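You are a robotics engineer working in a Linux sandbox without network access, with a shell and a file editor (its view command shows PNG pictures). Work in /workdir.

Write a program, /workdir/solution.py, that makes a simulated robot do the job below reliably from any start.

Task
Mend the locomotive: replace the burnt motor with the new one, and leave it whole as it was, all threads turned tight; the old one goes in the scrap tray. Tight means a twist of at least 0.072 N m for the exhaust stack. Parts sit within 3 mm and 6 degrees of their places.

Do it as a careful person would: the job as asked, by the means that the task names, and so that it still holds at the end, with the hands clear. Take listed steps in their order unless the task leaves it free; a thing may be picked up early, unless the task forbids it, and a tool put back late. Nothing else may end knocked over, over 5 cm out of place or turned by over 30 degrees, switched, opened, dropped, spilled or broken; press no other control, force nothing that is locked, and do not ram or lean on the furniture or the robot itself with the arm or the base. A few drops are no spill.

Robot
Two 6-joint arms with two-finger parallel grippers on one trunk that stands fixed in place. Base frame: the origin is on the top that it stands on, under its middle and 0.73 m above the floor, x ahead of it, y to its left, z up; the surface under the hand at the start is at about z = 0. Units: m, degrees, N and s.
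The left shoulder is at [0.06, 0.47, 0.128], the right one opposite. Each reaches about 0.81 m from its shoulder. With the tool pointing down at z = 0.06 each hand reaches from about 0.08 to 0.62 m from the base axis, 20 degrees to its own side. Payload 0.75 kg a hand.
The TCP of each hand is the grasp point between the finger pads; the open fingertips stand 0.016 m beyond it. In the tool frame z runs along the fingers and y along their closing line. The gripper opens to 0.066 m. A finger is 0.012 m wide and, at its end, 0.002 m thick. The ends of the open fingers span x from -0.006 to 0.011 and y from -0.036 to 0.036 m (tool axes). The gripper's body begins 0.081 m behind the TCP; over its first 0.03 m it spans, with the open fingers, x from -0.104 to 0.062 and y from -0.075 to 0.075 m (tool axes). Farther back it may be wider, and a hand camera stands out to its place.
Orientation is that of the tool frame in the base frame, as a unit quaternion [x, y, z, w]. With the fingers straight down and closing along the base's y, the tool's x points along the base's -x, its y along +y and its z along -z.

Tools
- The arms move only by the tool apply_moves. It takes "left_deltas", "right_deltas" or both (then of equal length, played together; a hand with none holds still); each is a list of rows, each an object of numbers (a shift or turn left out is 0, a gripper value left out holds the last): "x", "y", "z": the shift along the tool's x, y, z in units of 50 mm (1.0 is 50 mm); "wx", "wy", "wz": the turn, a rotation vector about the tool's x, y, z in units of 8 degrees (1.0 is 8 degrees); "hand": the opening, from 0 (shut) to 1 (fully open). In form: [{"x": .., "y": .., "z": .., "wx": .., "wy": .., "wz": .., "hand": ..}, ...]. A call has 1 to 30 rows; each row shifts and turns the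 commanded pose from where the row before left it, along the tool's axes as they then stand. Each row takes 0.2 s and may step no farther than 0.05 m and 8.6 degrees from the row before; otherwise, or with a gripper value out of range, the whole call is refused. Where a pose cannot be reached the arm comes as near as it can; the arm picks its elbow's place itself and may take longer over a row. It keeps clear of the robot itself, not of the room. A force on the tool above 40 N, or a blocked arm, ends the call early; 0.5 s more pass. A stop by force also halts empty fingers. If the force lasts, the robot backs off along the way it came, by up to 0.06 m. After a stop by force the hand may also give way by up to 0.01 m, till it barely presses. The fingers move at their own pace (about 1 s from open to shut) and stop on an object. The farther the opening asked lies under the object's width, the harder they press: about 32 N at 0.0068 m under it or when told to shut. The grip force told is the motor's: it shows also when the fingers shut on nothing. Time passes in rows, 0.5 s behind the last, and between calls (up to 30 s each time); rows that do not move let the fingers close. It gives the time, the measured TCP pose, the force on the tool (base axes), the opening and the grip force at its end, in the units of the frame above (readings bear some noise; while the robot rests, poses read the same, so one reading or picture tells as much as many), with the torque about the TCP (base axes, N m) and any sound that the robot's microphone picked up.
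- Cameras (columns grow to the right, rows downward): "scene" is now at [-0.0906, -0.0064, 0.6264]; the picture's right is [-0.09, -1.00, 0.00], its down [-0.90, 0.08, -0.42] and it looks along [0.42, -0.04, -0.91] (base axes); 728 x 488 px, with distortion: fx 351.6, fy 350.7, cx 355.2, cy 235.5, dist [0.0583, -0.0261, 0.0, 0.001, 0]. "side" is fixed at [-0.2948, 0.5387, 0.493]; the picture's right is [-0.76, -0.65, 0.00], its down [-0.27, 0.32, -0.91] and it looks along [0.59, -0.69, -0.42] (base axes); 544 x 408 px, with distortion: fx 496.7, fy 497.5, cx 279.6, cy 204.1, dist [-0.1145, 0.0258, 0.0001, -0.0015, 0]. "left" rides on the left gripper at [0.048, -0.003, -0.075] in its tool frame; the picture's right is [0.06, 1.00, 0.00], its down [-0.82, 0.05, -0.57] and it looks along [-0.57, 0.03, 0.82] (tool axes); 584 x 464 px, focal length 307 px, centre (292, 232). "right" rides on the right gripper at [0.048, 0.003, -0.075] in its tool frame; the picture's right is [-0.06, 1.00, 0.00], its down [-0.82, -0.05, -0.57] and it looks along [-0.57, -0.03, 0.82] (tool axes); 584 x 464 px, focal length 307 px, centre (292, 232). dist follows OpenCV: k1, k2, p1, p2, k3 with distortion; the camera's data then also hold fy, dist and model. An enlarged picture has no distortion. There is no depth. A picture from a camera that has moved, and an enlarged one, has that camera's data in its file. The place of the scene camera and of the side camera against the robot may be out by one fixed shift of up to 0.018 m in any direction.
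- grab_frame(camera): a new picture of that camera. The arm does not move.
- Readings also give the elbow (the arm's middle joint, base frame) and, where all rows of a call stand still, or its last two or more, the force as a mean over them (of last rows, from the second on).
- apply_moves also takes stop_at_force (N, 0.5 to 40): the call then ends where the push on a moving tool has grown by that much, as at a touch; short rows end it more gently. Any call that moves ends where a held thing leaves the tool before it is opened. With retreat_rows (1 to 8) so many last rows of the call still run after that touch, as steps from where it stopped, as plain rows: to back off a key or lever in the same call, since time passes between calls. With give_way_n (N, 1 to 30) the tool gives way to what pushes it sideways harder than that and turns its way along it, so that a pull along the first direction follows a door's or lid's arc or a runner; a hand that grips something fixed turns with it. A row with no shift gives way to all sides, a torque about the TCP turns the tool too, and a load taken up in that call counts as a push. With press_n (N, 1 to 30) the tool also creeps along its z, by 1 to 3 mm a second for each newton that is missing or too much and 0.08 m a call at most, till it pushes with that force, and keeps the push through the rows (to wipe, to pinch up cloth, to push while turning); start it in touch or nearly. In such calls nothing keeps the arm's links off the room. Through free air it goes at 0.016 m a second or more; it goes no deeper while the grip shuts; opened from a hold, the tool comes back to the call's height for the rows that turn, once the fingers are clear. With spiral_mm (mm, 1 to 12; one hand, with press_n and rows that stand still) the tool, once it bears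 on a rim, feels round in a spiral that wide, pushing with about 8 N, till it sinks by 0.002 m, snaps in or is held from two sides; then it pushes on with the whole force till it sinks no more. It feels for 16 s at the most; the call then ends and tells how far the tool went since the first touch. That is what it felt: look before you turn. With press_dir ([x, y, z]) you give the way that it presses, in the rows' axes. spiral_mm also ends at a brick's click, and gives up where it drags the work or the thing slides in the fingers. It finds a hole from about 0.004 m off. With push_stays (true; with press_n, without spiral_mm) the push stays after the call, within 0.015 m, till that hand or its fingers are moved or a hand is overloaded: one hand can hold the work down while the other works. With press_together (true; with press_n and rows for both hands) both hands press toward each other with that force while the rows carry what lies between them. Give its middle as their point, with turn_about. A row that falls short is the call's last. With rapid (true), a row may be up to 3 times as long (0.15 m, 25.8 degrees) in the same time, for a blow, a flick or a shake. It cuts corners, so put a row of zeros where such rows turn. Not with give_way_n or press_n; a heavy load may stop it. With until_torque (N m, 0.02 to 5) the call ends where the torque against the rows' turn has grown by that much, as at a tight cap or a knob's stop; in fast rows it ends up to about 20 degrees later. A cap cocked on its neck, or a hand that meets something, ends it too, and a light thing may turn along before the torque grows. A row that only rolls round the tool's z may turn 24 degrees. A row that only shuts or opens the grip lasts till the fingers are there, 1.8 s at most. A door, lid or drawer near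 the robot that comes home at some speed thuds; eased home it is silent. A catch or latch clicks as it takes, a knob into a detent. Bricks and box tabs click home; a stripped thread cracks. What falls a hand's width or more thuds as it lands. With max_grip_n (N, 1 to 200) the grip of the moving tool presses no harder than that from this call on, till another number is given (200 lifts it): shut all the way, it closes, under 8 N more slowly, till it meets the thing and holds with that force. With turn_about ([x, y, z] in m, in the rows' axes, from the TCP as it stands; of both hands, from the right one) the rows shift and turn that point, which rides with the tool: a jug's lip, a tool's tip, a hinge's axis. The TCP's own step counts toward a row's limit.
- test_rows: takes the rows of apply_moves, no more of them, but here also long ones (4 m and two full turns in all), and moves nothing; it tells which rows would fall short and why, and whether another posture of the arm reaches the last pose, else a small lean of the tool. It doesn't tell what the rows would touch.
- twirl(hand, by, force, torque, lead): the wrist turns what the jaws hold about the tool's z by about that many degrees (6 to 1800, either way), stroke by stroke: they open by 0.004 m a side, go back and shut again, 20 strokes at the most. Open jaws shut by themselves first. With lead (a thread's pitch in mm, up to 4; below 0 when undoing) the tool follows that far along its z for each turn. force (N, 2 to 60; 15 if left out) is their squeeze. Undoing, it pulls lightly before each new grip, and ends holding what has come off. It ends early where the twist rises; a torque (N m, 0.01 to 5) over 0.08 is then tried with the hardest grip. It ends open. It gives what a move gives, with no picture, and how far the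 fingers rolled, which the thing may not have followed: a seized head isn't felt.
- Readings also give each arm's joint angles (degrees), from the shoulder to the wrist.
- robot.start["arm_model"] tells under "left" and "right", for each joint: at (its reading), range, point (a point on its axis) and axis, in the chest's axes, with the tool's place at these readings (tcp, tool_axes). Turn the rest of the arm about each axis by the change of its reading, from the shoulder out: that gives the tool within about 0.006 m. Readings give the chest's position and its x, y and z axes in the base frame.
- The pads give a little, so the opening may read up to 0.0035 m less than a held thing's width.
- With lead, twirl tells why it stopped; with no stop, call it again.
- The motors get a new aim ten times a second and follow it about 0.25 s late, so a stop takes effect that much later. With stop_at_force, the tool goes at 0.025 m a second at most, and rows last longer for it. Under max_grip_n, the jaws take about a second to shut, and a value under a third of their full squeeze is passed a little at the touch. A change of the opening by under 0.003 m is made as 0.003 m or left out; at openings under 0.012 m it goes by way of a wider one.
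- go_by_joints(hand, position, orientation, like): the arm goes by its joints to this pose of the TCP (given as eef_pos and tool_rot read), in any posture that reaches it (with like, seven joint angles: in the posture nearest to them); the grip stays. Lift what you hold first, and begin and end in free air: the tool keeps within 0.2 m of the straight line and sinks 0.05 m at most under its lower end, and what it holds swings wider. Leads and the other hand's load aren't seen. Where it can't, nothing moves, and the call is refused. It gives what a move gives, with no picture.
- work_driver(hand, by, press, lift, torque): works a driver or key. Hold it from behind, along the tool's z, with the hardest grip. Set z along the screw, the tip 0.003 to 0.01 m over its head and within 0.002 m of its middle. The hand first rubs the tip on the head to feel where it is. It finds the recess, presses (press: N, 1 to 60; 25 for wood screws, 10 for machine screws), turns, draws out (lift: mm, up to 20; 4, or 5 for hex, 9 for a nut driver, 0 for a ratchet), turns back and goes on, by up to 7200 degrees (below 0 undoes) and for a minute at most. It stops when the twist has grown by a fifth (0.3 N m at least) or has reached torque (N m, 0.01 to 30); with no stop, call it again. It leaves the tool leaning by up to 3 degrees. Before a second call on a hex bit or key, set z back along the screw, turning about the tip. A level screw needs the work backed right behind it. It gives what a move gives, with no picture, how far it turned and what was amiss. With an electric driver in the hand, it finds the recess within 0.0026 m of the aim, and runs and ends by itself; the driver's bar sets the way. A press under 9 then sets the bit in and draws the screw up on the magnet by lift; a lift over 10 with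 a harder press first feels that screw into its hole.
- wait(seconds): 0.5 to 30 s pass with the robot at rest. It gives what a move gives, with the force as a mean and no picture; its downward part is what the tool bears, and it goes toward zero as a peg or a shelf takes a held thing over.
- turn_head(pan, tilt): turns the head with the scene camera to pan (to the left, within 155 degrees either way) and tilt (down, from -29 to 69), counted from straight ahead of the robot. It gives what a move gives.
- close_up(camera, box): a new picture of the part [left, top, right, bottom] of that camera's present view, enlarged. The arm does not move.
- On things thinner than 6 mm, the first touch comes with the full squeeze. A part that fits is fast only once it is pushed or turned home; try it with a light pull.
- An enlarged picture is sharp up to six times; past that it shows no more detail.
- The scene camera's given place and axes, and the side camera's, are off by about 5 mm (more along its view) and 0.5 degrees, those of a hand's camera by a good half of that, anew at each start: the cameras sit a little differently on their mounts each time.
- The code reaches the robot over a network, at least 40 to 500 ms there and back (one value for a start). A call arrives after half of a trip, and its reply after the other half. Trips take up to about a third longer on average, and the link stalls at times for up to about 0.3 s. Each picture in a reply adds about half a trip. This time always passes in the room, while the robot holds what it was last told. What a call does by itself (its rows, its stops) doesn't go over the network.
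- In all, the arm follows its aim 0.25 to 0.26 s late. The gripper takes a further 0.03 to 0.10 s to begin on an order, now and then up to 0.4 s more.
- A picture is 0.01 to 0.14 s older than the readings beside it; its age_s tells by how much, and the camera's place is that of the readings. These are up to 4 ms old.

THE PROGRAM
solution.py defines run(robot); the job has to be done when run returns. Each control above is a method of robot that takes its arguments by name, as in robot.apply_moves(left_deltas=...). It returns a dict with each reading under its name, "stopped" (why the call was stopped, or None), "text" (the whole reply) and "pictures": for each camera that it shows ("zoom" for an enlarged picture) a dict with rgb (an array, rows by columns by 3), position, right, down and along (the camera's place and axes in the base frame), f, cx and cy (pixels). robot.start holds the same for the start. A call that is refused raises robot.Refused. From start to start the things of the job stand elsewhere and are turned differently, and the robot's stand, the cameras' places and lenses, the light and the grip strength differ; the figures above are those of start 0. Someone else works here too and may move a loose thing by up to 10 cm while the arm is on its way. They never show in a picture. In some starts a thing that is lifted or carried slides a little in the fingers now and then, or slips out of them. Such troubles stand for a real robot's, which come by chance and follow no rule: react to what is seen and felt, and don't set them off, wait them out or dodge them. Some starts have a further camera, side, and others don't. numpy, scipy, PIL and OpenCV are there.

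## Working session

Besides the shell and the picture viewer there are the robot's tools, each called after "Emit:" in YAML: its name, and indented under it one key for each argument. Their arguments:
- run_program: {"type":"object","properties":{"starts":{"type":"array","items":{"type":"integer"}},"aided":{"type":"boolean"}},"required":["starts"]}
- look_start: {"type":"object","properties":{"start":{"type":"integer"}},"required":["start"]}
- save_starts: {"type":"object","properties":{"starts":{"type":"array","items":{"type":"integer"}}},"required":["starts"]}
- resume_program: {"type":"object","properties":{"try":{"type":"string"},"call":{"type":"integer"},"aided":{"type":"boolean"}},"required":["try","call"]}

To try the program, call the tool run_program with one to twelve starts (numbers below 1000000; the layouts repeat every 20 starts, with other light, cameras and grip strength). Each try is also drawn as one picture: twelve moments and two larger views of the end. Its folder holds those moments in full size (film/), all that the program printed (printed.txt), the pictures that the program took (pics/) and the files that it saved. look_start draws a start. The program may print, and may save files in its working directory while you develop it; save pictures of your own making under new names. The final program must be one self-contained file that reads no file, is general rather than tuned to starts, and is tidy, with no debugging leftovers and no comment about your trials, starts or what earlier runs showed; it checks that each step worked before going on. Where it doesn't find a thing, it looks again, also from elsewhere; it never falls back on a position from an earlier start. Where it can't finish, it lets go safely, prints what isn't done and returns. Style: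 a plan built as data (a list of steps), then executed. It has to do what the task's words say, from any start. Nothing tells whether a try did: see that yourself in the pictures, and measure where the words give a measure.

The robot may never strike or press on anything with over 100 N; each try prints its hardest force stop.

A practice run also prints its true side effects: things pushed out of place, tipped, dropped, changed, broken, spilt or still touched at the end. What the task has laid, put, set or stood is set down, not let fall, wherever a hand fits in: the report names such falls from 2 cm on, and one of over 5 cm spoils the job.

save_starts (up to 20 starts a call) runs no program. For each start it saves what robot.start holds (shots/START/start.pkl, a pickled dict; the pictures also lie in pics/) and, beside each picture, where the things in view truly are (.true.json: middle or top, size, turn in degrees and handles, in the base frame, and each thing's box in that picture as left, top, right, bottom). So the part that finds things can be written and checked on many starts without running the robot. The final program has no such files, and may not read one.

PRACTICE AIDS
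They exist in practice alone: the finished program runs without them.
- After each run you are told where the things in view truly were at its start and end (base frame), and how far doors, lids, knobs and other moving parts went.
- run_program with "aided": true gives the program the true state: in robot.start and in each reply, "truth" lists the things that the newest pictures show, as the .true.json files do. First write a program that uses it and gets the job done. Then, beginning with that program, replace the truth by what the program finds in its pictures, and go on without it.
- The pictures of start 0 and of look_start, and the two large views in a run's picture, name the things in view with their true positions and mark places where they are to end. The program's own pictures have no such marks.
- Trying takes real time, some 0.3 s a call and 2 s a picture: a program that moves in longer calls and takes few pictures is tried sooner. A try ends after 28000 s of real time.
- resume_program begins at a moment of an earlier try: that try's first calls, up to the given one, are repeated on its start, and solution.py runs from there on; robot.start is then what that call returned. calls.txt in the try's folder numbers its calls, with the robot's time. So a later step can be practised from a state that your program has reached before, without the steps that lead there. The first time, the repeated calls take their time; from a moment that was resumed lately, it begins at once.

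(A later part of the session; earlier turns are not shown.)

```bash
cd /workdir; sed -n 284,366p src/g_job.py; cat src/f_bench.py
```

```text
        """Makes sure that the part is still in the fingers; given a view, sees how it sits in them."""
        name = self.held
        if name and not self.gripping():
            raise Trouble(f"the {name} slipped out of the fingers")
        if name and view:
            fit = self.screen(view, name).verify(SHAPES[name], self.arm.tool @ self.in_hand,
                                                 in_axes(self.in_hand, IN_FINGERS), in_axes(self.in_hand, SLID))
            if convincing(fit):
                self.in_hand = inv(self.arm.tool) @ fit.pose
            elif fit.length > 0.6:
                self.bench.astray.add(name)
                raise Trouble(f"the {name} does not show in the fingers")

    def well_held(self):
        part = PARTS[self.held]
        return (abs(untwist(self.in_hand @ part.grip.pose)) < part.leeway).all()

    def hold(self, name, grip):
        """Notes that the fingers have the part; they square it across their closing line."""
        seen = untwist(inv(grip.pose) @ inv(self.bench.where(name)) @ self.arm.tool)
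        self.held, self.in_hand, self.width = name, inv(grip.pose @ twist(seen * [1, 0, 1, 0, 1, 0])), grip.width
        self.bench.take(name)

    def over_seat(self):
        """How far the held part is over its seat, at its higher end."""
        corners = SHAPES[self.held].corners
        return (carry(inv(self.bench.seat(self.held)) @ self.arm.tool @ self.in_hand, corners) - corners)[:, 2].max()

    def choose(self, name, rather):
        """The best way to take a part: the arm (that one, if it can), the part's pose and the grip, if any."""
        T, owner = self.bench.where(name), self.bench.owner(name)
        fine = self.bench.things(2.5 * MM, owner)
        obstacles = np.vstack([fine[norm(fine - T[:3, 3], axis=1) < 0.09], self.bench.obstacles(but=owner)])
        obstacles, least = obstacles[obstacles[:, 2] > 0.012], np.inf
        best = self.arm if self.arm.span(T) < REACH[1] else self.nearer_arm(T), T, None
        for cost, lie, grip in ways_to_take(name, T):
            if cost >= least:
                break
            at = lie @ grip.pose
            out = way_out(at, carry(lie, SHAPES[name].corners))
            cost += tightness(min(hand(opening_for(grip.width)).distance(carry(inv(shifted(at, *shift)), obstacles))
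                                  for shift in (0 * out, 0.3 * out, 0.6 * out, out, out + 0.04 * Z)))
            for arm in self.arms:
                total = cost + 1.5 * (arm is not rather)
                if total < least and arm.span(T) < FARTHEST and arm.gets_to(at) and arm.elbow_room(obstacles, at) > 0:
                    least, best = total, (arm, lie, grip)
        return best

    def nudge(self, name):
        """Sets the shut fingers on a part that no grip suits, and drags it a little way toward more room."""
        arm, obstacles = self.arm, self.bench.obstacles(5 * MM, name)
        skin = carry(self.bench.at[name], SHAPES[name].skin(4 * MM))
        top, away = max(skin, key=lambda point: point[2] - norm((point - skin.mean(0))[:2])), skin.mean(0) - obstacles
        stands = [arm.stretched(pose(top, pointing_down(yaw)) @ inv(FINGERTIPS)) for yaw in range(0, 360, 30)]
        T = max(stands, key=lambda T: arm.gets_to(T) + hand(0).distance(carry(inv(T), obstacles)))
        way = unit(norm(away, axis=1) ** -5 @ away * [1, 1, 0]) + 5 * (arm.drawn_in(T, 0.4) - T)[:3, 3]
        self.bench.lose(name)
        self.travel(shifted(T, z=0.009), opening=0)
        arm.lower(0.03)
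        arm.go(shifted(arm.tool, *0.025 * unit(way) - 3 * MM * Z), pace=0.005, learn=False)
        arm.go(shifted(arm.tool, z=0.03), pace=0.008)

    def reach_for(self, name, grip):
        """Brings the open fingers to the part's sides."""
        owner, astray = self.bench.owner(name), name in self.bench.astray
        for _ in range(3):
            T = self.bench.where(name)
            out = way_out(T @ grip.pose, carry(T, SHAPES[name].corners))
            self.travel(shifted(T @ grip.pose, *out), opening_for(grip.width))
            if not self.sight(owner, FAIR if astray else FINE) and not astray:
                if owner == name:
                    self.bench.lose(name)
                raise Trouble(f"the {owner} is not where it was")
            if gap(T, self.bench.where(name))[0] < 4 * MM:
                break
        self.arm.go(self.bench.where(name) @ grip.pose, pace=0.005)
        self.arm.settle(self.bench.where(name) @ grip.pose, (0.5 if name == STACK else 0.9) * MM)

    def grasp(self, name, width):
        self.arm.shut(PARTS[name].squeeze)
        if abs(self.arm.width + 1 * MM - width) > 3 * MM:
            self.bench.lose(name)
            raise Trouble(f"the fingers did not close on the {name}")
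# ---------------------------------------------------------------------------------- bench

class Bench:
    """Where the things were last seen, which parts may since have gone astray, and the room between them."""

    def __init__(self):
        self.at = {}
        self.fitted = (OLD_MOTOR, CLIP, BATTERY, BONNET, STACK)
        self.astray, self.paper = set(), np.zeros((0, 3))

    def shape(self, name):
        return locomotive(self.fitted) if name == LOCO else SHAPES[name]

    def seat(self, name):
        return self.at[LOCO] @ PARTS[name].seat

    def owner(self, name):
        return LOCO if name in self.fitted else name

    def where(self, name):
        return self.seat(name) if name in self.fitted else self.at[name]

    def take(self, name):
        self.fitted = tuple(other for other in self.fitted if other != name)
        self.at.pop(name, None)

    def put(self, name, T):
        self.take(name)
        self.at[name] = T

    def lose(self, name):
        self.put(name, self.where(name))
        self.astray.add(name)

    def fit(self, name):
        self.take(name)
        self.astray.discard(name)
        self.fitted += (name,)

    def bears(self, name, T):
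        """Whether a pose is over a thing's footprint."""
        return (abs((inv(self.at[name]) @ T)[:2, 3]) < self.shape(name).corners.max(0)[:2]).all()

    def move(self, name, T):
        """Notes a thing's new place; parts that lie on it go along."""
        if name in self.at and name not in PARTS:
            shift = T @ inv(self.at[name])
            riding = [part for part, place in self.at.items() if part in PARTS and self.bears(name, place)]
            self.at.update({part: shift @ self.at[part] for part in riding})
        self.at[name] = T

    def shift(self, by):
        self.at = {name: shifted(T, *by) for name, T in self.at.items()}
        self.paper = self.paper + by

    def screens(self, but=None, margin=1.5 * MM):
        return [(self.shape(name), T, margin) for name, T in self.at.items() if name != but]

    def lookalikes(self, colour, but):
        """As screens, those solids of the things that could be taken for that colour."""
        alike = MISTAKEN_FOR.get(colour, (colour,))
        found = [([solid for solid in shape.solids if solid[0] in alike], T) for shape, T, _ in self.screens(but)]
        return [(Shape(solids), T, 3 * MM) for solids, T in found if solids]

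    def hidden(self, eye, points, but):
        behind = [shape.hides(carry(inv(T), eye), carry(inv(T), points)) for shape, T, _ in self.screens(but)]
        return np.any(behind, axis=0)

    def surface(self, eye, place, but):
        """Where the line from the eye to a place on the table first meets a thing, or else the table."""
        ray = place + np.outer(np.linspace(1, 0, 200), eye - place)
        return ray[max(0, np.sum(~self.hidden(eye, ray, but)) - 1)]

    def from_under(self, name):
        """The shortest level shift that takes a part out from under the locomotive."""
        points = carry(inv(self.at[LOCO]) @ self.where(name), SHAPES[name].skin(4 * MM))
        points, half = points[points[:, 2] < 0.03], SHAPES[LOCO].corners.max(0) + 3 * MM
        ways = [way * max(0, abs(way) @ half - (points @ way).min(initial=1)) for way in (X, -X, Y, -Y)]
        return self.at[LOCO][:3, :3] @ min(ways, key=norm)

    def things(self, grain, but=None):
        return np.vstack([carry(T, shape.skin(grain)) for shape, T, _ in self.screens(but)] + [np.zeros((1, 3))])

    def tall(self):
        """Points on the robot's pole and on the leaflet, which leans back from its foot."""
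        return np.vstack([POLE] + [self.paper + [0.36 * z, 0, z] for z in np.arange(0, 0.3, 0.03)])

    def obstacles(self, grain=0.012, but=None):
        return np.vstack([self.things(grain, but), self.tall()])


def facing_as(before, T):
    """The pose, turned end for end if that brings it nearer to the one before."""
    return T @ HALF_TURN if T[:3, 0] @ before[:3, 0] < 0 else T


def lowest(T, solids):
    return min(carry(T, corners)[:, 2].min() for corners in solids)


def clearance(obstacles, T, boxes):
    """How near the obstacles come to the boxes, which are given in the frame T."""
    points = carry(inv(T), obstacles)
    return min(norm(np.maximum(np.maximum(b.min(0) - points, points - b.max(0)), 0), axis=1).min() for b in boxes)
```

```bash
cd /workdir; ls runs/039_start45; sed -n 20,60p runs/039_start45/trace.txt | cut -c1-330; echo; grep -v '^L[0-9]' runs/039_start45/log.txt | head -60 | cut -c1-220
```

```text
L001.pkl
L002.pkl
L003.pkl
L004.pkl
L005.pkl
L006.pkl
L007.pkl
L008.pkl
L009.pkl
L010.pkl
L011.pkl
L012.pkl
L013.pkl
L014.pkl
L015.pkl
L016.pkl
L017.pkl
L018.pkl
L019.pkl
L020.pkl
L021.pkl
L022.pkl
L023.pkl
L024.pkl
L025.pkl
L026.pkl
L027.pkl
L028.pkl
L029.pkl
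L030.pkl
L031.pkl
L032.pkl
L033.pkl
L034.pkl
L035.pkl
L036.pkl
L037.pkl
L038.pkl
L039.pkl
L040.pkl
L041.pkl
L042.pkl
L043.pkl
L044.pkl
L045.pkl
L046.pkl
L047.pkl
L048.pkl
L049.pkl
L050.pkl
L051.pkl
L052.pkl
L053.pkl
L054.pkl
S0.pkl
S1.pkl
S2.pkl
calls.txt
film
film.png
log.txt
pics
printed.txt
solution.py
trace.txt
32 apply 4 l 78.5 [291.  -73.7  27.4] F [-7.5, 15.3, 6.3] T [-0.32, 0.02, 0.02] w 0.027 18.2 q [ 66.9  59.   31.8   0.4  88.3 153.1] aim [ 66.7  58.9  33.6   1.   87.3 153.2] new motor T[293 -66  11]y-90t0
33 apply 4 l 80.0 [291.1 -73.8  27.3] F [-3.5, 7.7, 9.9] T [-0.02, 0.18, 0.0] w 0.027 18.7 q [ 66.9  59.1  31.7   0.4  88.3 153.1] aim [ 66.7  59.1  33.6   1.   87.3 153.2] new motor T[293 -66  11]y-90t0
34 apply 4 l 81.6 [291.1 -74.4  25.1] F [4.0, -11.9, 16.3] T [0.24, 0.15, 0.02] w 0.027 19.3 q [ 66.9  59.1  32.1   0.4  87.8 153.1] aim [ 66.7  59.3  33.6   1.   87.3 153.2] new motor T[293 -66  11]y-90t0
35 apply 4 l 83.2 [291.2 -74.5  25. ] F [-6.1, 14.0, 8.6] T [-0.31, -0.02, -0.01] w 0.027 18.0 q [ 66.9  59.7  30.8   0.3  88.7 153.1] aim [ 66.7  59.5  33.6   1.   87.3 153.2] new motor T[293 -66  11]y-90t0
36 apply 4 l 84.8 [291.4 -74.7  23.9] F [3.3, -11.7, 15.8] T [0.23, 0.17, 0.01] w 0.027 19.1 q [ 66.9  59.8  31.    0.3  88.5 153. ] aim [ 66.7  59.6  33.6   1.   87.3 153.2] new motor T[293 -66  11]y-90t0
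37 apply 4 l 86.4 [291.3 -74.6  21.8] F [4.6, -12.6, 16.9] T [0.19, 0.21, 0.01] w 0.027 18.6 q [ 66.9  59.6  31.8   0.3  87.8 153. ] aim [ 66.7  59.8  33.6   1.   87.3 153.2] new motor T[293 -66  11]y-90t0
38 apply 4 l 88.0 [291.4 -74.3  21.3] F [-6.5, 12.9, 11.6] T [-0.27, -0.2, -0.02] w 0.027 18.5 q [ 66.9  59.9  31.2   0.3  88.3 153. ] aim [ 66.7  60.   33.6   1.   87.3 153.2] new motor T[293 -66  11]y-90t0
39 apply 4 l 89.5 [291.4 -74.4  21. ] F [4.0, -10.4, 15.6] T [0.28, 0.02, -0.03] w 0.027 18.5 q [ 66.9  60.   31.2   0.3  88.2 153.1] aim [ 66.7  60.2  33.6   1.   87.3 153.2] new motor T[293 -66  11]y-90t0
40 apply 1 l 90.6 [295.  -75.3  27.2] F [-6.1, 11.0, -0.8] T [-0.07, -0.02, 0.03] w 0.027 18.9 q [ 66.6  60.6  28.8   0.3  89.6 152.4] aim [ 66.7  58.6  31.6   1.   87.9 152.5]  
41 apply 1 l 91.8 [295.2 -76.   26.7] F [2.1, -6.1, 2.8] T [0.24, 0.13, -0.03] w 0.04 0.1 q [ 66.6  60.6  28.9   0.3  89.4 152.4] aim [ 66.7  58.6  31.6   1.   87.9 152.5]  
42 apply 9 l 94.3 [297.2 -74.9  56.8] F [-0.5, 0.8, -1.1] T [-0.04, -0.1, 0.01] w 0.04 0.0 q [ 66.4  65.9  12.4   0.1 100.9 151.9] aim [ 66.5  62.4  16.7   0.9  98.6 151.9]  
43 apply 30 l 95.7 [297.3 -75.2  57.1] F [-0.7, -0.3, -1.4] T [0.25, 0.1, -0.02] w 0.0661 0.1 q [ 66.4  66.2  11.8   0.1 101.1 151.5] aim [ 17.6 -25.5 108.    1.   94.7  -3.6]  
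44 apply 16 l 99.7 [193.9 -26.9 116.9] F [5.2, -15.4, 4.0] T [0.32, 0.07, -0.01] w 0.0657 0.0 q [ 75.3  34.1  61.   -0.9  85.4 114.1] aim [ 17.6 -25.5 108.    1.   94.7  -3.6]  
46 apply 16 r 103.4 [ 217.7 -168.4  197.9] F [-3.3, -7.9, -2.1] T [-0.3, 0.07, -0.02] w 0.0661 0.0 q [ 62.6  -2.7  99.   -0.3  84.7 -19.1] aim [ 75.1   3.3  94.3  -0.   82.6 -25.1]  
48 apply 11 r 107.9 [ 228.2 -151.2  202.3] F [2.2, 1.9, -1.5] T [0.25, -0.03, 0.01] w 0.0661 0.2 q [62.2  1.6 93.  -0.1 87.3  5.3] aim [74.6  5.7 89.   0.  85.7 -0.2]  
50 apply 12 r 112.8 [ 171.4 -176.5  212.3] F [0.4, 3.5, 3.4] T [-0.29, 0.05, -0.06] w 0.0661 0.1 q [ 76.5 -10.8 105.8 -11.6  82.2   7.5] aim [ 86.3  -7.1 104.4 -10.6  77.6   0.1]  
52 apply 21 r 119.4 [ 246.5 -150.4  196.3] F [1.0, 1.1, -2.3] T [0.26, -0.06, 0.02] w 0.0661 0.0 q [ 60.9   0.   96.3  -2.1  80.2 -72.6] aim [ 73.3   4.4  91.6  -1.4  78.8 -78.2]  
54 apply 29 r 128.0 [ 203.8 -158.3  208.4] F [-1.1, -2.2, -0.6] T [-0.18, 0.03, -0.04] w 0.0661 0.1 q [68.7 -5.  99.9 -6.  82.1 71.1] aim [79.8 -0.5 96.1 -5.  79.7 64.3]  
56 apply 25 r 135.2 [ 145.8 -153.5  217.6] F [-1.9, -6.7, -3.7] T [0.27, -0.07, 0.0] w 0.0661 0.1 q [ 80.1  -7.  100.4  -8.7  85.4  16.1] aim [89.7 -4.2 97.9 -7.7 81.9  8.6]  
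58 wait 0 r 139.3 [ 146.6 -152.8  218.2] F [-1.4, -5.4, -2.4] T [0.21, -0.06, 0.03] w 0.0661 0.0 q [ 80.   -6.8 100.2  -8.7  85.4  16. ] aim [89.7 -4.2 97.9 -7.7 81.9  8.6]  
59 apply 2 r 140.5 [ 194.5 -186.8  204.3] F [2.8, 6.8, 1.7] T [0.22, -0.14, 0.05] w 0.0661 0.1 q [ 70.1  -6.8 102.8  -8.6  86.9  21.2] aim [80.6 -4.  99.2 -8.2 84.4 15.3]  
60 apply 1 r 141.5 [ 195.1 -187.4  203.8] F [3.0, 6.3, 1.6] T [0.25, -0.14, 0.05] w 0.0661 0.1 q [ 69.9  -6.8 102.9  -8.6  87.   21.2] aim [80.6 -4.  99.2 -8.2 84.4 15.3]  
62 apply 13 r 144.8 [ 196.7 -180.7  175.5] F [0.0, -1.6, 1.6] T [-0.17, 0.1, -0.05] w 0.0661 0.2 q [ 69.5  -6.5 107.9  -7.8  78.9  -2. ] aim [ 82.7  -2.8 103.6  -6.8  73.1 -16.1]  
64 apply 12 r 149.5 [ 192.  -153.3  185.9] F [2.5, 8.9, 1.7] T [0.13, 0.01, 0.03] w 0.0661 0.0 q [ 71.6  -2.1 101.   -7.4  82.   26.1] aim [84.8 -1.  97.4 -6.6 77.3 12.5]  
66 apply 13 r 154.5 [ 176.6 -189.3  180.8] F [-0.2, 0.5, -0.3] T [-0.07, -0.04, 0.0] w 0.0661 0.0 q [ 73.4  -8.6 109.3  -9.3  81.4  14. ] aim [ 85.2  -6.4 106.6  -8.8  74.6  -0.3]  
68 apply 19 r 159.8 [ 240.2 -187.   171.9] F [-3.0, -6.8, -1.5] T [-0.26, 0.19, -0.06] w 0.0661 0.0 q [ 63.2  -1.7 103.4  -9.6  81.5 -34.8] aim [ 78.4   5.8  91.4  -8.7  76.6 -72.2]  
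70 apply 30 r 168.6 [ 192.9 -161.4  191.6] F [0.4, -0.3, 2.7] T [0.08, -0.09, -0.05] w 0.0661 0.1 q [ 70.9  -2.4 100.1  -7.   84.9 115.4] aim [83.5 -0.  95.7 -7.  79.7 76.4]  
72 apply 30 r 176.7 [ 170.4 -174.6  193.4] F [-2.4, -6.9, -2.4] T [-0.03, 0.03, -0.03] w 0.0661 0.2 q [ 74.8  -5.8 103.8  -8.4  85.5  19.2] aim [ 87.9  -1.6  97.   -8.1  78.6 -57.9]  
73 apply 9 r 177.7 [ 170.4 -174.4  193.6] F [-2.4, -6.5, -2.9] T [-0.03, 0.07, -0.06] w 0.0661 0.1 q [ 74.8  -5.8 103.8  -8.4  85.5  19.2] aim [ 87.9  -1.6  97.   -8.1  78.6 -57.9]  
75 wait 0 r 181.2 [ 170.6 -173.9  193.7] F [-1.0, -5.0, -1.2] T [0.02, 0.05, -0.03] w 0.0661 0.0 q [ 74.8  -5.7 103.7  -8.4  85.5  19.2] aim [ 87.9  -1.6  97.   -8.1  78.6 -57.9]  
76 apply 11 r 184.2 [ 120.5 -234.   166.4] F [2.0, 7.0, 2.5] T [-0.27, 0.06, 0.04] w 0.0661 0.2 q [ 74.6 -16.6 119.6   1.3  82.8 104.3] aim [ 76.   -2.5 101.6  -7.9  83.6  17.7]  
77 apply 1 r 185.2 [ 119.5 -234.2  166.7] F [1.4, 7.6, 1.4] T [-0.11, -0.02, 0.04] w 0.0661 0.0 q [ 74.6 -16.7 119.6   1.6  82.8 104.4] aim [ 76.   -2.5 101.6  -7.9  83.6  17.7]  
79 apply 30 r 188.6 [  79.7 -199.   152.5] F [1.1, -0.7, 3.5] T [-0.24, 0.09, 0.01] w 0.0661 0.0 q [ 81.9 -16.7 122.4   5.7  71.1 175.1] aim [ 84.3   1.1  98.1  -8.   75.  -15.2]  
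80 apply 4 r 190.2 [  77.4 -201.2  157.3] F [-0.6, -6.4, -2.5] T [0.23, 0.02, 0.01] w 0.0661 0.0 q [ 81.8 -16.4 121.2   6.3  73.5 169.8] aim [ 84.3   1.1  98.1  -8.   75.  -15.2]  
82 apply 30 r 195.3 [ 125.8 -146.5  140.6] F [-0.6, -12.1, -1.1] T [0.46, 0.17, -0.44] w 0.0661 0.1 q [ 82.5  -2.  109.6  -6.9  74.1  54.7] aim [86.   4.8 89.8 -8.1 79.9 10. ]  
83 apply 20 r 196.2 [ 126.  -146.3  140.7] F [-1.3, -12.2, -1.5] T [0.53, 0.24, -0.49] w 0.0661 0.1 q [ 82.5  -2.  109.6  -6.9  74.1  54.7] aim [86.   4.8 89.8 -8.1 79.9 10. ]  
85 apply 20 r 202.9 [  81.6 -197.9  110.6] F [-0.4, 0.7, 3.5] T [-0.26, -0.07, -0.04] w 0.0661 0.1 q [ 89.4  -8.1 122.6  -5.7  70.6  48.6] aim [ 84.4  -4.7 107.9 -10.2  74.6  -1.4]  
87 apply 30 r 212.3 [ 124.3 -211.    97.4] F [-2.3, -7.3, -1.8] T [0.25, 0.0, 0.03] w 0.0661 0.1 q [ 79.5  -7.1 124.5  -4.9  69.1 -22.3] aim [ 79.    8.8  90.   -9.8  77.6 -67.4]  
88 apply 5 r 214.1 [ 163.9 -183.7  101.9] F [0.9, -0.2, -5.6] T [0.3, 0.01, -0.01] w 0.0661 0.0 q [ 74.3  -1.4 117.1  -6.9  69.9 -26.1] aim [ 79.    8.8  90.   -9.8  77.6 -67.4]  
90 apply 30 r 222.9 [ 123.3 -171.1  115.1] F [2.0, 4.1, -2.7] T [0.29, 0.01, 0.05] w 0.0661 0.0 q [ 80.9  -2.6 115.5  -4.6  72.1 122.8] aim [83.   3.6 94.4 -8.  79.5 78.9]  
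92 apply 30 r 231.7 [ 112.8 -170.9  103.9] F [0.8, -1.5, 1.5] T [0.36, 0.03, -0.17] w 0.0661 0.0 q [ 81.5  -0.7 115.7  -2.4  72.   36.2] aim [ 86.    3.9  94.6  -7.8  79.1 -58.5]  

[0] === STEP 0 find the things sim 0.0 real 0 pics 0
[3]    L001 s locomot s=0.89 c=0.73 v=7.8 d=[153.7 -67.7   5.9  -0.2  -0.  -79.9] T[158 -75  56]y-80t0
[3]    L002 s tray s=0.77 c=0.94 v=8.0 d=[ 183.3 -314.6   -0.3   -0.2    0.1  119.3] T[ 185 -319   13]y-62t0
[3]    L003 s rest s=0.79 c=0.81 v=6.0 d=[204.6 234.6   0.6   0.    0.  -90. ] T[206 220   5]y-90t0
[3]   search right new motor
[5]    L004 s motor s=0.74 c=0.72 v=3.9 d=[208.4 235.6  -0.   -0.1  -0.2 -90.2] T[206 227  17]y-90t0
[5] === STEP 1 put the new motor within reach sim 4.9 real 21 pics 3
[5]   choose new motor left w 28 pt [ 2. -0. 14.] tool down [-0. -0.  1.] part down [-0.  0. -1.] rest [-0. -0. -1.] usual
[5]   choose new motor left w 28 pt [ 2. -0. 14.] tool down [-0. -0.  1.] part down [-0.  0. -1.] rest [-0. -0. -1.] usual
[6]    L005 l fingers s=0.99 c=1.00 v=1.4 d=[ 2.8  1.1 -6.   0.  -0.2  0.1] 
[6]   find left motor rest
[8]    L006 l rest s=0.93 c=0.84 v=5.0 d=[-17.9   2.2  -0.2  -0.3   0.7  -3.2] T[206 220   5]y-90t0
[10]    L007 l rest s=0.94 c=0.96 v=4.6 d=[-1.7 -0.5 -2.1 -0.8  1.3 -0.1] T[206 220   5]y-90t0
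[10]    calib 0.2 [198.3 222.7   0.    0.    0.   86.8] [ 0.  -0.1 -0.2  0.   1.7 -0.  -0.1 -0.2  0.  -0. ] [ 44.2  -4.5 -69.2 -34.9   0.   86.5]
[12]    L008 l rest s=0.84 c=0.89 v=5.9 d=[ 1.9 -0.8  1.5  0.3 -0.1  0.1] T[206 220   5]y-90t0
[12]    calib 0.38 [200.  224.3   0.    0.    0.   88.5] [ 0.  -0.2  0.  -0.1  1.6  1.7 -0.  -0.1 -0.  -0. ] [ 44.1  -4.7 -69.1 -34.9   0.2  86.4]
[14]    L009 l rest s=0.96 c=0.90 v=5.4 d=[-0.3  1.8 -0.8  0.6 -0.5  0.1] T[206 220   5]y-90t0
[14]    calib 0.47 [202.1 223.4   0.    0.    0.   89.8] [ 0.  -0.3 -0.  -0.4  1.5  3.   0.6 -0.2  0.1 -0.4] [ 44.2  -4.5 -69.  -35.1  -0.   86.4]
[16]    L010 l rest s=0.97 c=0.92 v=5.0 d=[-0.9  0.5  0.8  0.5 -0.1  0.1] T[206 220   5]y-90t0
[16]    calib 0.5 [201.8 222.8   0.    0.    0.   89.9] [-0.  -0.3  0.  -0.3  1.4  3.   0.7 -0.3  0.1 -0.5] [ 44.2  -4.4 -68.9 -35.2  -0.1  86.4]
[16]   find left new motor
[18]    L011 l motor s=0.95 c=0.76 v=4.9 d=[ 2.6 -3.4  2.1 -0.2  0.3  0.2] T[206 227  17]y-90t0
[18]   choose new motor left w 28 pt [ 2. -0. 14.] tool down [ 0. -0.  1.] part down [ 0.  0. -1.] rest [-0. -0. -1.] usual
[18]   reach_for left new motor
[20]    L012 l motor s=0.93 c=0.75 v=4.7 d=[ 0.2 -0.6 -0.1 -0.1  0.1  0. ] T[206 227  17]y-90t0
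[23]    settle 2 [-0.5 -0.9  0.5  0.2 -0.1  0.2]
[24]    shut 0.027 18.8
[25]   lift left
[27]    L013 l motor s=0.90 c=0.68 v=4.3 d=[ 0.1 -0.1 -0.5 -0.2  0.4  0.1] T[208 228  47]y-90t1
[27]    L014 l motor s=0.91 c=0.68 v=4.3 d=[ 0.1 -0.1 -0.5 -0.2  0.4  0. ] T[208 228  47]y-90t1
[27]   park left
[27]   spot [290. -65.   0.   0.   0. -90.]
[39]    lower None 27.0/6 27.0/7 26.9/10 24.7/16 24.6/9 23.5/16 21.4/17 20.9/11 20.6/17
[39]   release left
[42] === STEP 2 unscrew the exhaust stack sim 94.3 real 173 pics 12
[43] TEXT apply_moves ['left hand out of reach, approached as far as the arm can: row 1 (row 1: the arm is stretched; short by 0.005 m and 0.0 degrees)']
[44] MOVED diesel locomotive [0.158, -0.075, 0.056] -80.0 -> [0.146, -0.076, 0.057] -78.0 12
[45]    L015 l fingers s=1.00 c=1.00 v=1.4 d=[-2.7 -1.2  0.3  0.   0.1 -0.1] 
[45]   find right locomotive
[46] TEXT apply_moves ['right hand out of reach, approached as far as the arm can: row 11 (row 11: the arm would meet the other arm; short by 0.02 m and 5.0 degrees)']
[47]    L016 l locomot s=0.92 c=0.73 v=7.1 d=[ 3.5 17.1 -6.8 12.3 -1.7 -2. ] T[146 -76  57]y-78t12
[49]    L017 l locomot s=0.92 c=0.74 v=4.2 d=[-1.8 -1.2  0.8 -0.  -0.  -0.1] T[146 -76  57]y-78t12
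[49]    calib 1.25 [ 87.3 -71.3   0.    0.    0.  -82.4] [ 0.   1.4  1.7 10.7  1.9 -0.4  1.   1.2  0.  -0. ] [ 50.    4.2 -75.7 -35.    0.1  93.4]
[51]    L018 l locomot s=0.96 c=0.67 v=4.9 d=[ 23.4  -0.3 -22.8   0.5  -2.2  -0.3] T[146 -76  57]y-78t12
[51]    calib 5.57 [133.6 -61.7   0.    0.    0.  -83.7] [ 0.   0.7 -4.6  1.5  4.6  1.  18.9 -5.3  1.6 -5.3] [ 49.6 -10.8 -75.3 -34.2   9.5  93.6]
[53]    L019 l locomot s=0.65 c=0.85 v=5.6 d=[ 22.6   2.3 -12.2   0.6  -4.5  -1.7] T[146 -76  57]y-78t12
[53]    calib 5.14 [123.9 -59.6   0.    0.    0.  -86.5] [ 0.   1.3 -3.8  5.3  5.3  3.5 15.4 -7.5  2.7 -4.2] [ 50.3  -4.8 -75.2 -35.2   5.8  93.5]
[55]    L020 l locomot s=0.95 c=0.92 v=2.1 d=[-13.5  15.6   0.9   5.9   2.4   0.6] T[147 -76  57]y-78t12
[55]    calib 6.09 [112.2 -45.2   0.    0.    0.  -79.8] [ 0.   0.3 -8.9  8.   6.3 -3.1 27.4 -2.5  3.8  2.5] [ 48.9   0.5 -75.5 -35.3   2.4  93.4]
[56] TEXT apply_moves ['right hand out of reach, approached as far as the arm can: row 22 (row 22: the arm would meet the other arm; short by 0.006 m and 0.0 degrees)']
[57]    L021 l locomot s=0.92 c=0.74 v=4.8 d=[ 13.1 -12.7  -9.    0.4  -2.3   0.3] T[147 -76  57]y-78t12
[57]    calib 7.03 [100.8 -72.6   0.    0.    0.  -69.2] [ -0.   -3.1  -8.2   7.3   7.6 -13.4  35.8  -4.    2.4  -0.8] [ 47.9   1.4 -75.3 -35.5   1.7  93.3]
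[57] PRINT Trying to unscrew the exhaust stack: the right arm could not be set true.
[57]   recover right
[61]    L022 l fingers s=0.56 c=1.00 v=1.4 d=[-2.6 -0.7 -1.2 -0.1  0.   0.2] 
[61]   find right locomotive
[62] TEXT apply_moves ['right hand out of reach, approached as far as the arm can: row 9 (row 9: the arm would meet the other arm; short by 0.008 m and 4.0 degrees)']
[63]    L023 l locomot s=0.94 c=0.63 v=5.2 d=[-4.   2.5  3.2 -0.3 -1.6 -0.7] T[147 -76  57]y-78t11
[64] TEXT apply_moves ['the left wrist leant on something, up to 4 N']
[65]    L024 l locomot s=0.91 c=0.67 v=3.4 d=[ 2.4  0.5 -7.9 -0.3 -2.   0.2] T[147 -76  57]y-78t11
```

```bash
cd /workdir; grep -H 'TEXT' runs/03[4-9]_*/log.txt | grep -v 039_start45 | cut -c1-240 | head -70; echo; cat dev/hooks.py | head -120
```

```text
runs/034_start0/log.txt:[166] TEXT apply_moves ['heard: pop']
runs/034_start0/log.txt:[219] TEXT apply_moves ['heard: thud']
runs/034_start0/log.txt:[363] TEXT apply_moves ['heard: thud']
runs/034_start0/log.txt:[364] TEXT apply_moves ['heard: thud, thud, thud']
runs/034_start11/log.txt:[175] TEXT apply_moves ['heard: pop']
runs/034_start11/log.txt:[259] TEXT apply_moves ['heard: thud']
runs/034_start11/log.txt:[394] TEXT apply_moves ['heard: thud']
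runs/034_start16/log.txt:[164] TEXT apply_moves ['heard: pop']
runs/034_start16/log.txt:[274] TEXT apply_moves ['heard: thud']
runs/034_start17/log.txt:[171] TEXT apply_moves ['heard: pop']
runs/034_start17/log.txt:[220] TEXT apply_moves ['stopped in row 12 (right hand): the held thing left the tool; the commanded pose is now the measured one']
runs/034_start19/log.txt:[159] TEXT apply_moves ['heard: pop']
runs/034_start19/log.txt:[249] TEXT apply_moves ['heard: thud']
runs/034_start19/log.txt:[283] TEXT apply_moves ['heard: thud']
runs/034_start19/log.txt:[387] TEXT apply_moves ['heard: thud']
runs/034_start2/log.txt:[164] TEXT apply_moves ['heard: pop']
runs/034_start2/log.txt:[337] TEXT apply_moves ['the right upper arm leant on something, up to 70 N', 'hardest press of base, trunk or arm so far: 70 N', 'stops so far: 1', 'stopped in row 9 (right hand): the arm was blocked (upper arm on s
runs/034_start2/log.txt:[338] TEXT wait ['the right upper arm leant on something, up to 15 N', 'hardest press of base, trunk or arm so far: 70 N', 'stops so far: 1']
runs/034_start2/log.txt:[339] TEXT apply_moves ['hardest press of base, trunk or arm so far: 70 N', 'stops so far: 1']
runs/034_start2/log.txt:[340] TEXT apply_moves ['hardest press of base, trunk or arm so far: 70 N', 'stops so far: 1']
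runs/034_start2/log.txt:[342] TEXT wait ['hardest press of base, trunk or arm so far: 70 N', 'stops so far: 1']
runs/034_start2/log.txt:[343] TEXT apply_moves ['the right upper arm leant on something, up to 4 N', 'hardest press of base, trunk or arm so far: 70 N', 'stops so far: 1']
runs/034_start2/log.txt:[344] TEXT apply_moves ['the right upper arm leant on something, up to 4 N', 'hardest press of base, trunk or arm so far: 70 N', 'stops so far: 1']
runs/034_start7/log.txt:[166] TEXT apply_moves ['heard: pop']
runs/034_start7/log.txt:[225] TEXT apply_moves ['heard: thud']
runs/034_start7/log.txt:[261] TEXT apply_moves ['heard: thud']
runs/034_start7/log.txt:[285] TEXT apply_moves ['the right upper arm leant on something, up to 23 N', 'stops so far: 1', 'stopped in row 12 (right hand): the arm was blocked (upper arm on something outside); the commanded pose is now the me
runs/034_start7/log.txt:[286] TEXT wait ['stops so far: 1']
runs/034_start7/log.txt:[287] TEXT apply_moves ['the right upper arm leant on something, up to 4 N', 'stops so far: 1']
runs/034_start7/log.txt:[288] TEXT apply_moves ['the right upper arm leant on something, up to 6 N', 'stops so far: 1']
runs/034_start7/log.txt:[290] TEXT apply_moves ['the right upper arm leant on something, up to 6 N', 'stops so far: 1']
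runs/034_start7/log.txt:[292] TEXT apply_moves ['stops so far: 1']
runs/034_start7/log.txt:[294] TEXT apply_moves ['stops so far: 1']
runs/034_start7/log.txt:[295] TEXT apply_moves ['stops so far: 1']
runs/034_start7/log.txt:[296] TEXT apply_moves ['stops so far: 1']
runs/034_start7/log.txt:[297] TEXT apply_moves ['stops so far: 1']
runs/034_start7/log.txt:[298] TEXT apply_moves ['stops so far: 1']
runs/034_start7/log.txt:[299] TEXT apply_moves ['stops so far: 1']
runs/034_start7/log.txt:[301] TEXT apply_moves ['stops so far: 1']
runs/034_start7/log.txt:[302] TEXT apply_moves ['stops so far: 1']
runs/034_start7/log.txt:[303] TEXT apply_moves ['stops so far: 1']
runs/034_start7/log.txt:[304] TEXT wait ['stops so far: 1']
runs/034_start7/log.txt:[305] TEXT apply_moves ['stops so far: 1']
runs/034_start7/log.txt:[306] TEXT apply_moves ['stops so far: 1']
runs/034_start7/log.txt:[307] TEXT apply_moves ['stops so far: 1']
runs/034_start7/log.txt:[309] TEXT apply_moves ['stops so far: 1']
runs/034_start7/log.txt:[312] TEXT apply_moves ['stops so far: 1']
runs/034_start7/log.txt:[315] TEXT apply_moves ['stops so far: 1']
runs/034_start7/log.txt:[316] TEXT apply_moves ['stops so far: 1']
runs/034_start7/log.txt:[319] TEXT apply_moves ['stops so far: 1']
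runs/034_start7/log.txt:[320] TEXT apply_moves ['stops so far: 1']
runs/034_start7/log.txt:[323] TEXT apply_moves ['stops so far: 1']
runs/034_start7/log.txt:[325] TEXT apply_moves ['stops so far: 1']
runs/034_start7/log.txt:[327] TEXT apply_moves ['stops so far: 1']
runs/034_start7/log.txt:[328] TEXT apply_moves ['stops so far: 1']
runs/034_start7/log.txt:[329] TEXT apply_moves ['stops so far: 1']
runs/034_start7/log.txt:[330] TEXT apply_moves ['stops so far: 1']
runs/034_start7/log.txt:[331] TEXT apply_moves ['stops so far: 1']
runs/034_start7/log.txt:[332] TEXT apply_moves ['stops so far: 1']
runs/034_start7/log.txt:[334] TEXT apply_moves ['stops so far: 1']
runs/034_start7/log.txt:[335] TEXT apply_moves ['stops so far: 1']
runs/034_start7/log.txt:[336] TEXT apply_moves ['stops so far: 1']
runs/034_start7/log.txt:[337] TEXT wait ['stops so far: 1']
runs/034_start7/log.txt:[338] TEXT apply_moves ['stops so far: 1']
runs/034_start7/log.txt:[339] TEXT apply_moves ['stops so far: 1']
runs/034_start7/log.txt:[340] TEXT apply_moves ['stops so far: 1']
runs/034_start7/log.txt:[342] TEXT apply_moves ['stops so far: 1']
runs/034_start7/log.txt:[345] TEXT apply_moves ['stops so far: 1']
runs/034_start7/log.txt:[348] TEXT apply_moves ['stops so far: 1']
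runs/034_start7/log.txt:[349] TEXT apply_moves ['stops so far: 1']



# ---- development hooks
import pickle, os, time, traceback, copy
np.set_printoptions(precision=2, suppress=True, linewidth=170)
DEV = dict(calls=0, n=0, pics=0, t0=time.time())
def pr(T): return np.round(np.r_[T[:3,3]*1000,Rotation.from_matrix(T[:3,:3]).as_euler('xyz',degrees=True)],1)
_print=print
def log(*a):
    if DEV.get('stdout'): _print(*a)
    else:
        with open('log.txt','a') as f: _print(f"[{DEV['calls']}]",*a,file=f)
_call=Link.call
def watch(things):
    for t in things:
        if 'centre' in t:
            was=DEV.setdefault('seen',{}).get(t['name']); DEV['seen'][t['name']]=t
            if was and t['name'] in('diesel locomotive','scrap tray','motor rest','locomotive leaflet') and (norm(np.subtract(was['centre'],t['centre']))>0.003 or abs(wrap(was['yaw']-t['yaw']))>2): log('MOVED',t['name'],was['centre'],was['yaw'],'->',t['centre'],t['yaw'],t['tilt'])
def _call2(self,name,**k):
    DEV['calls']+=1
    r=_call(self,name,**k)
    if name in('grab_frame','close_up'): DEV['pics']+=1
    if r.get('truth'): DEV['truth']=r['truth']; watch(r['truth'])
    if r.get('stopped'): log('STOPPED',name,r['stopped'])
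    job=DEV.get('job')
    if job and 'left_eef_pos' in r:
        a=job.arm; sd=a.side; rows=k.get(sd+'_deltas',[])
        with open('trace.txt','a') as f: _print(DEV['calls'],name[:5],len(rows),sd[0],r['time_s'],(np.array(r[sd+'_eef_pos'])*1000).round(1),'F',r[sd+'_ft_force'],'T',r[sd+'_torque'],'w',r[sd+'_gripper_width'],r[sd+'_grip_force'],'q',np.array(r[sd+'_joint angles'])[JOINTS],'aim',np.degrees(a.aim).round(1),job.held or '',tstr(job.held) if job.held else '',file=f)
    extra=[l for l in r['text'].split('\n') if not l.startswith(('left_','right_','time_s','chest','head pan','left joints','right joints','taken','mean force')) and 'times; it has' not in l and l.strip()]
    if extra: log('TEXT',name,extra)
    return r
Link.call=_call2
def truth(name):
    for t in DEV.get('truth',[]):
        if t['name'].endswith(name) and 'centre' in t: return t
def tstr(name):
    t=truth(name)
    return '' if t is None else f"T{np.round(np.array(t['centre'])*1000).astype(int)}y{t['yaw']:.0f}t{t['tilt']}"
def overlay(v,items,z=1.5):
    im=cv2.resize(v.rgb[:,:,::-1],None,fx=z,fy=z,interpolation=cv2.INTER_CUBIC)
    for k,(m,T) in enumerate(items):
        P,_=v.outline(m,T,2.0); uv=(v.project(carry(T,P))+0.5)*z-0.5
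        col=[(255,0,255),(255,255,0),(0,255,0),(0,0,255)][k%4]
        for a in np.round(uv).astype(int): im[a[1],a[0]]=col
    return im
def dump(v,name,**k):
    pickle.dump(dict(jpg=cv2.imencode('.jpg',v.rgb,[1,98,cv2.IMWRITE_JPEG_SAMPLING_FACTOR,cv2.IMWRITE_JPEG_SAMPLING_FACTOR_444])[1],f=v.f,centre=v.centre,camera=v.camera,screens2=[((s.solids,s.lines),T,m) for s,T,m in v.screens],**k),open(name+'.pkl','wb'))
def mkshape(d):
    s=Shape.__new__(Shape); s.__dict__.update(d); return s
def undump(f):
    d=pickle.load(open(f,'rb')); rgb=d['rgb'] if 'rgb' in d else cv2.imdecode(d['jpg'],1)
    v=View(dict(rgb=rgb,f=d['f'],cx=d['centre'][0]+0.5,cy=d['centre'][1]+0.5),d['camera'])
    v.screens=[(mkshape(s),T,m) for s,T,m in d['screens']] if 'screens' in d else [(Shape(*s),T,m) for s,T,m in d['screens2']]; v.d=d
    return v
def sname(shape):
    return next((k for k,s in SHAPES.items() if s is shape),LOCO if shape.solids else 'fingers')
def logged(kind):
    f0=getattr(View,kind)
    def f(self,shape,guess,unsure,*a,**k):
        q=DEV.get('quiet'); DEV['quiet']=True; t=time.process_time()
        try: r=f0(self,shape,guess,unsure,*a,**k)
        finally: DEV['quiet']=q
        if not q:
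            DEV['n']+=1; name=f"L{DEV['n']:03d}"; d=pr(inv(guess)@r.pose) if kind=='locate' else pr(r.pose); nm=sname(shape)
            log(f"   {name} {kind[0]} {nm.split()[-1][:7]} s={r.score:.2f} c={r.colour:.2f} v={r.length:.1f} {'' if convincing(r) else 'BAD '}d={d} {tstr(nm)}")
            dump(self,name,shape=(shape.solids,shape.lines),guess=guess,unsure=unsure,fit=tuple(r),name_=nm,truth=DEV.get('truth'))
        return r
    setattr(View,kind,f)
logged('locate'); logged('sweep')
def show(a,tag=''):
    log(tag,'t',a.link.reading['time_s'],pr(a.tool@pose(turn=np.diag([-1.,1,-1]))),'F',a['ft_force'],'Tq',a['torque'],'w',a.width,a['grip_force'],'q6',a['joint angles'][6])
def around(cls,name,after=None,before=None):
    f0=getattr(cls,name)
    def f(self,*a,**k):
        n=DEV['calls']
        if before: before(self,*a,**k)
        r=f0(self,*a,**k)
        if after: after(self,r,DEV['calls']-n,*a,**k)
        return r
    setattr(cls,name,f)
around(Arm,'settle',lambda s,r,n,T,*a:log('   settle',n,pr(inv(T)@s.tool)))
around(Arm,'shut',lambda s,r,n,*a:log('   shut',s.width,s['grip_force']))
around(Arm,'calibrate',lambda s,r,n,*a:log('   calib',round(r[1],2),pr(r[0]),np.degrees(s.bias).round(1),pr(s.mount)))
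_bear=Arm.bear_down
def _bear2(self,*a,**k):
    r=_bear(self,*a,**k)
    DEV.setdefault('trace',[]).append(f"{self.tool[2,3]*1000:.1f}/{r[1]:.0f}")
    return r
Arm.bear_down=_bear2
for _n in ('lower','press'):
    around(Arm,_n,lambda s,r,n,*a,_n=_n:log('   '+_n,r,' '.join(DEV.pop('trace',[]))))
_follow=Arm.follow
def _follow2(self,path,*a,**k):
    r=_follow(self,path,*a,**k)
    if DEV.get('fol'): log('      follow want',np.degrees(path[-1]-path[0]),'short',np.degrees(path[-1]-self.q),'lag',np.degrees(self.lag[:,:3]).ravel())
    return r
Arm.follow=_follow2
for _n in ('find','search','hunt','reach_for','lift','offer','confirm','release','recover','park'):
    around(Job,_n,None,lambda s,*a,_n=_n,**k:log(' ',_n,s.arm.side,*[x for x in a if isinstance(x,str)]))
def dn(T): return (-T[2,:3]).round(2)
def after_choose(s,r,n,name,rather):
    arm,lie,grip=r
    if grip is None: return log('  choose',name,arm.side,'NO GRIP')
    log('  choose',name,arm.side,'w',round(grip.width*1000),'pt',(carry(grip.pose,PADS[:3,3])*1000).round(),'tool down',dn(lie@grip.pose),'part down',dn(lie),'rest',dn(best_rest(name,grip)[2]),'usual' if grip is PARTS[name].grip else '')
around(Job,'choose',after_choose)
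_study=Job.study
def _study2(self,name,lead):
    DEV['quiet']=True; DEV['views']=[]; t=time.process_time()
    try: r=_study(self,name,lead)
    finally: DEV['quiet']=False
    DEV['st']=DEV.get('st',0)+1
    log(f"  H{DEV['st']:02d} study {name} lead",pr(lead)[:3],f'score {r[0]:.2f} mid',(carry(r[1],SHAPES[name].middle)*1000).round(),'down',dn(r[1]),tstr(name),f'{time.process_time()-t:.0f}s')
    for k,v in enumerate(DEV['views']): dump(v,f"H{DEV['st']:02d}_{k}",shape=(SHAPES[name].solids,SHAPES[name].lines),guess=lead,unsure=FAIR,fit=(r[1],r[0],0,0),name_=name,truth=DEV.get('truth'),bench=copy.deepcopy(vars(self.bench)))
    return r
Job.study=_study2
_views=Job.views_of
def _views2(self,name,T,height,radius):
    for v in _views(self,name,T,height,radius):
        DEV.setdefault('views',[]).append(v)
        if radius>0.3:
```

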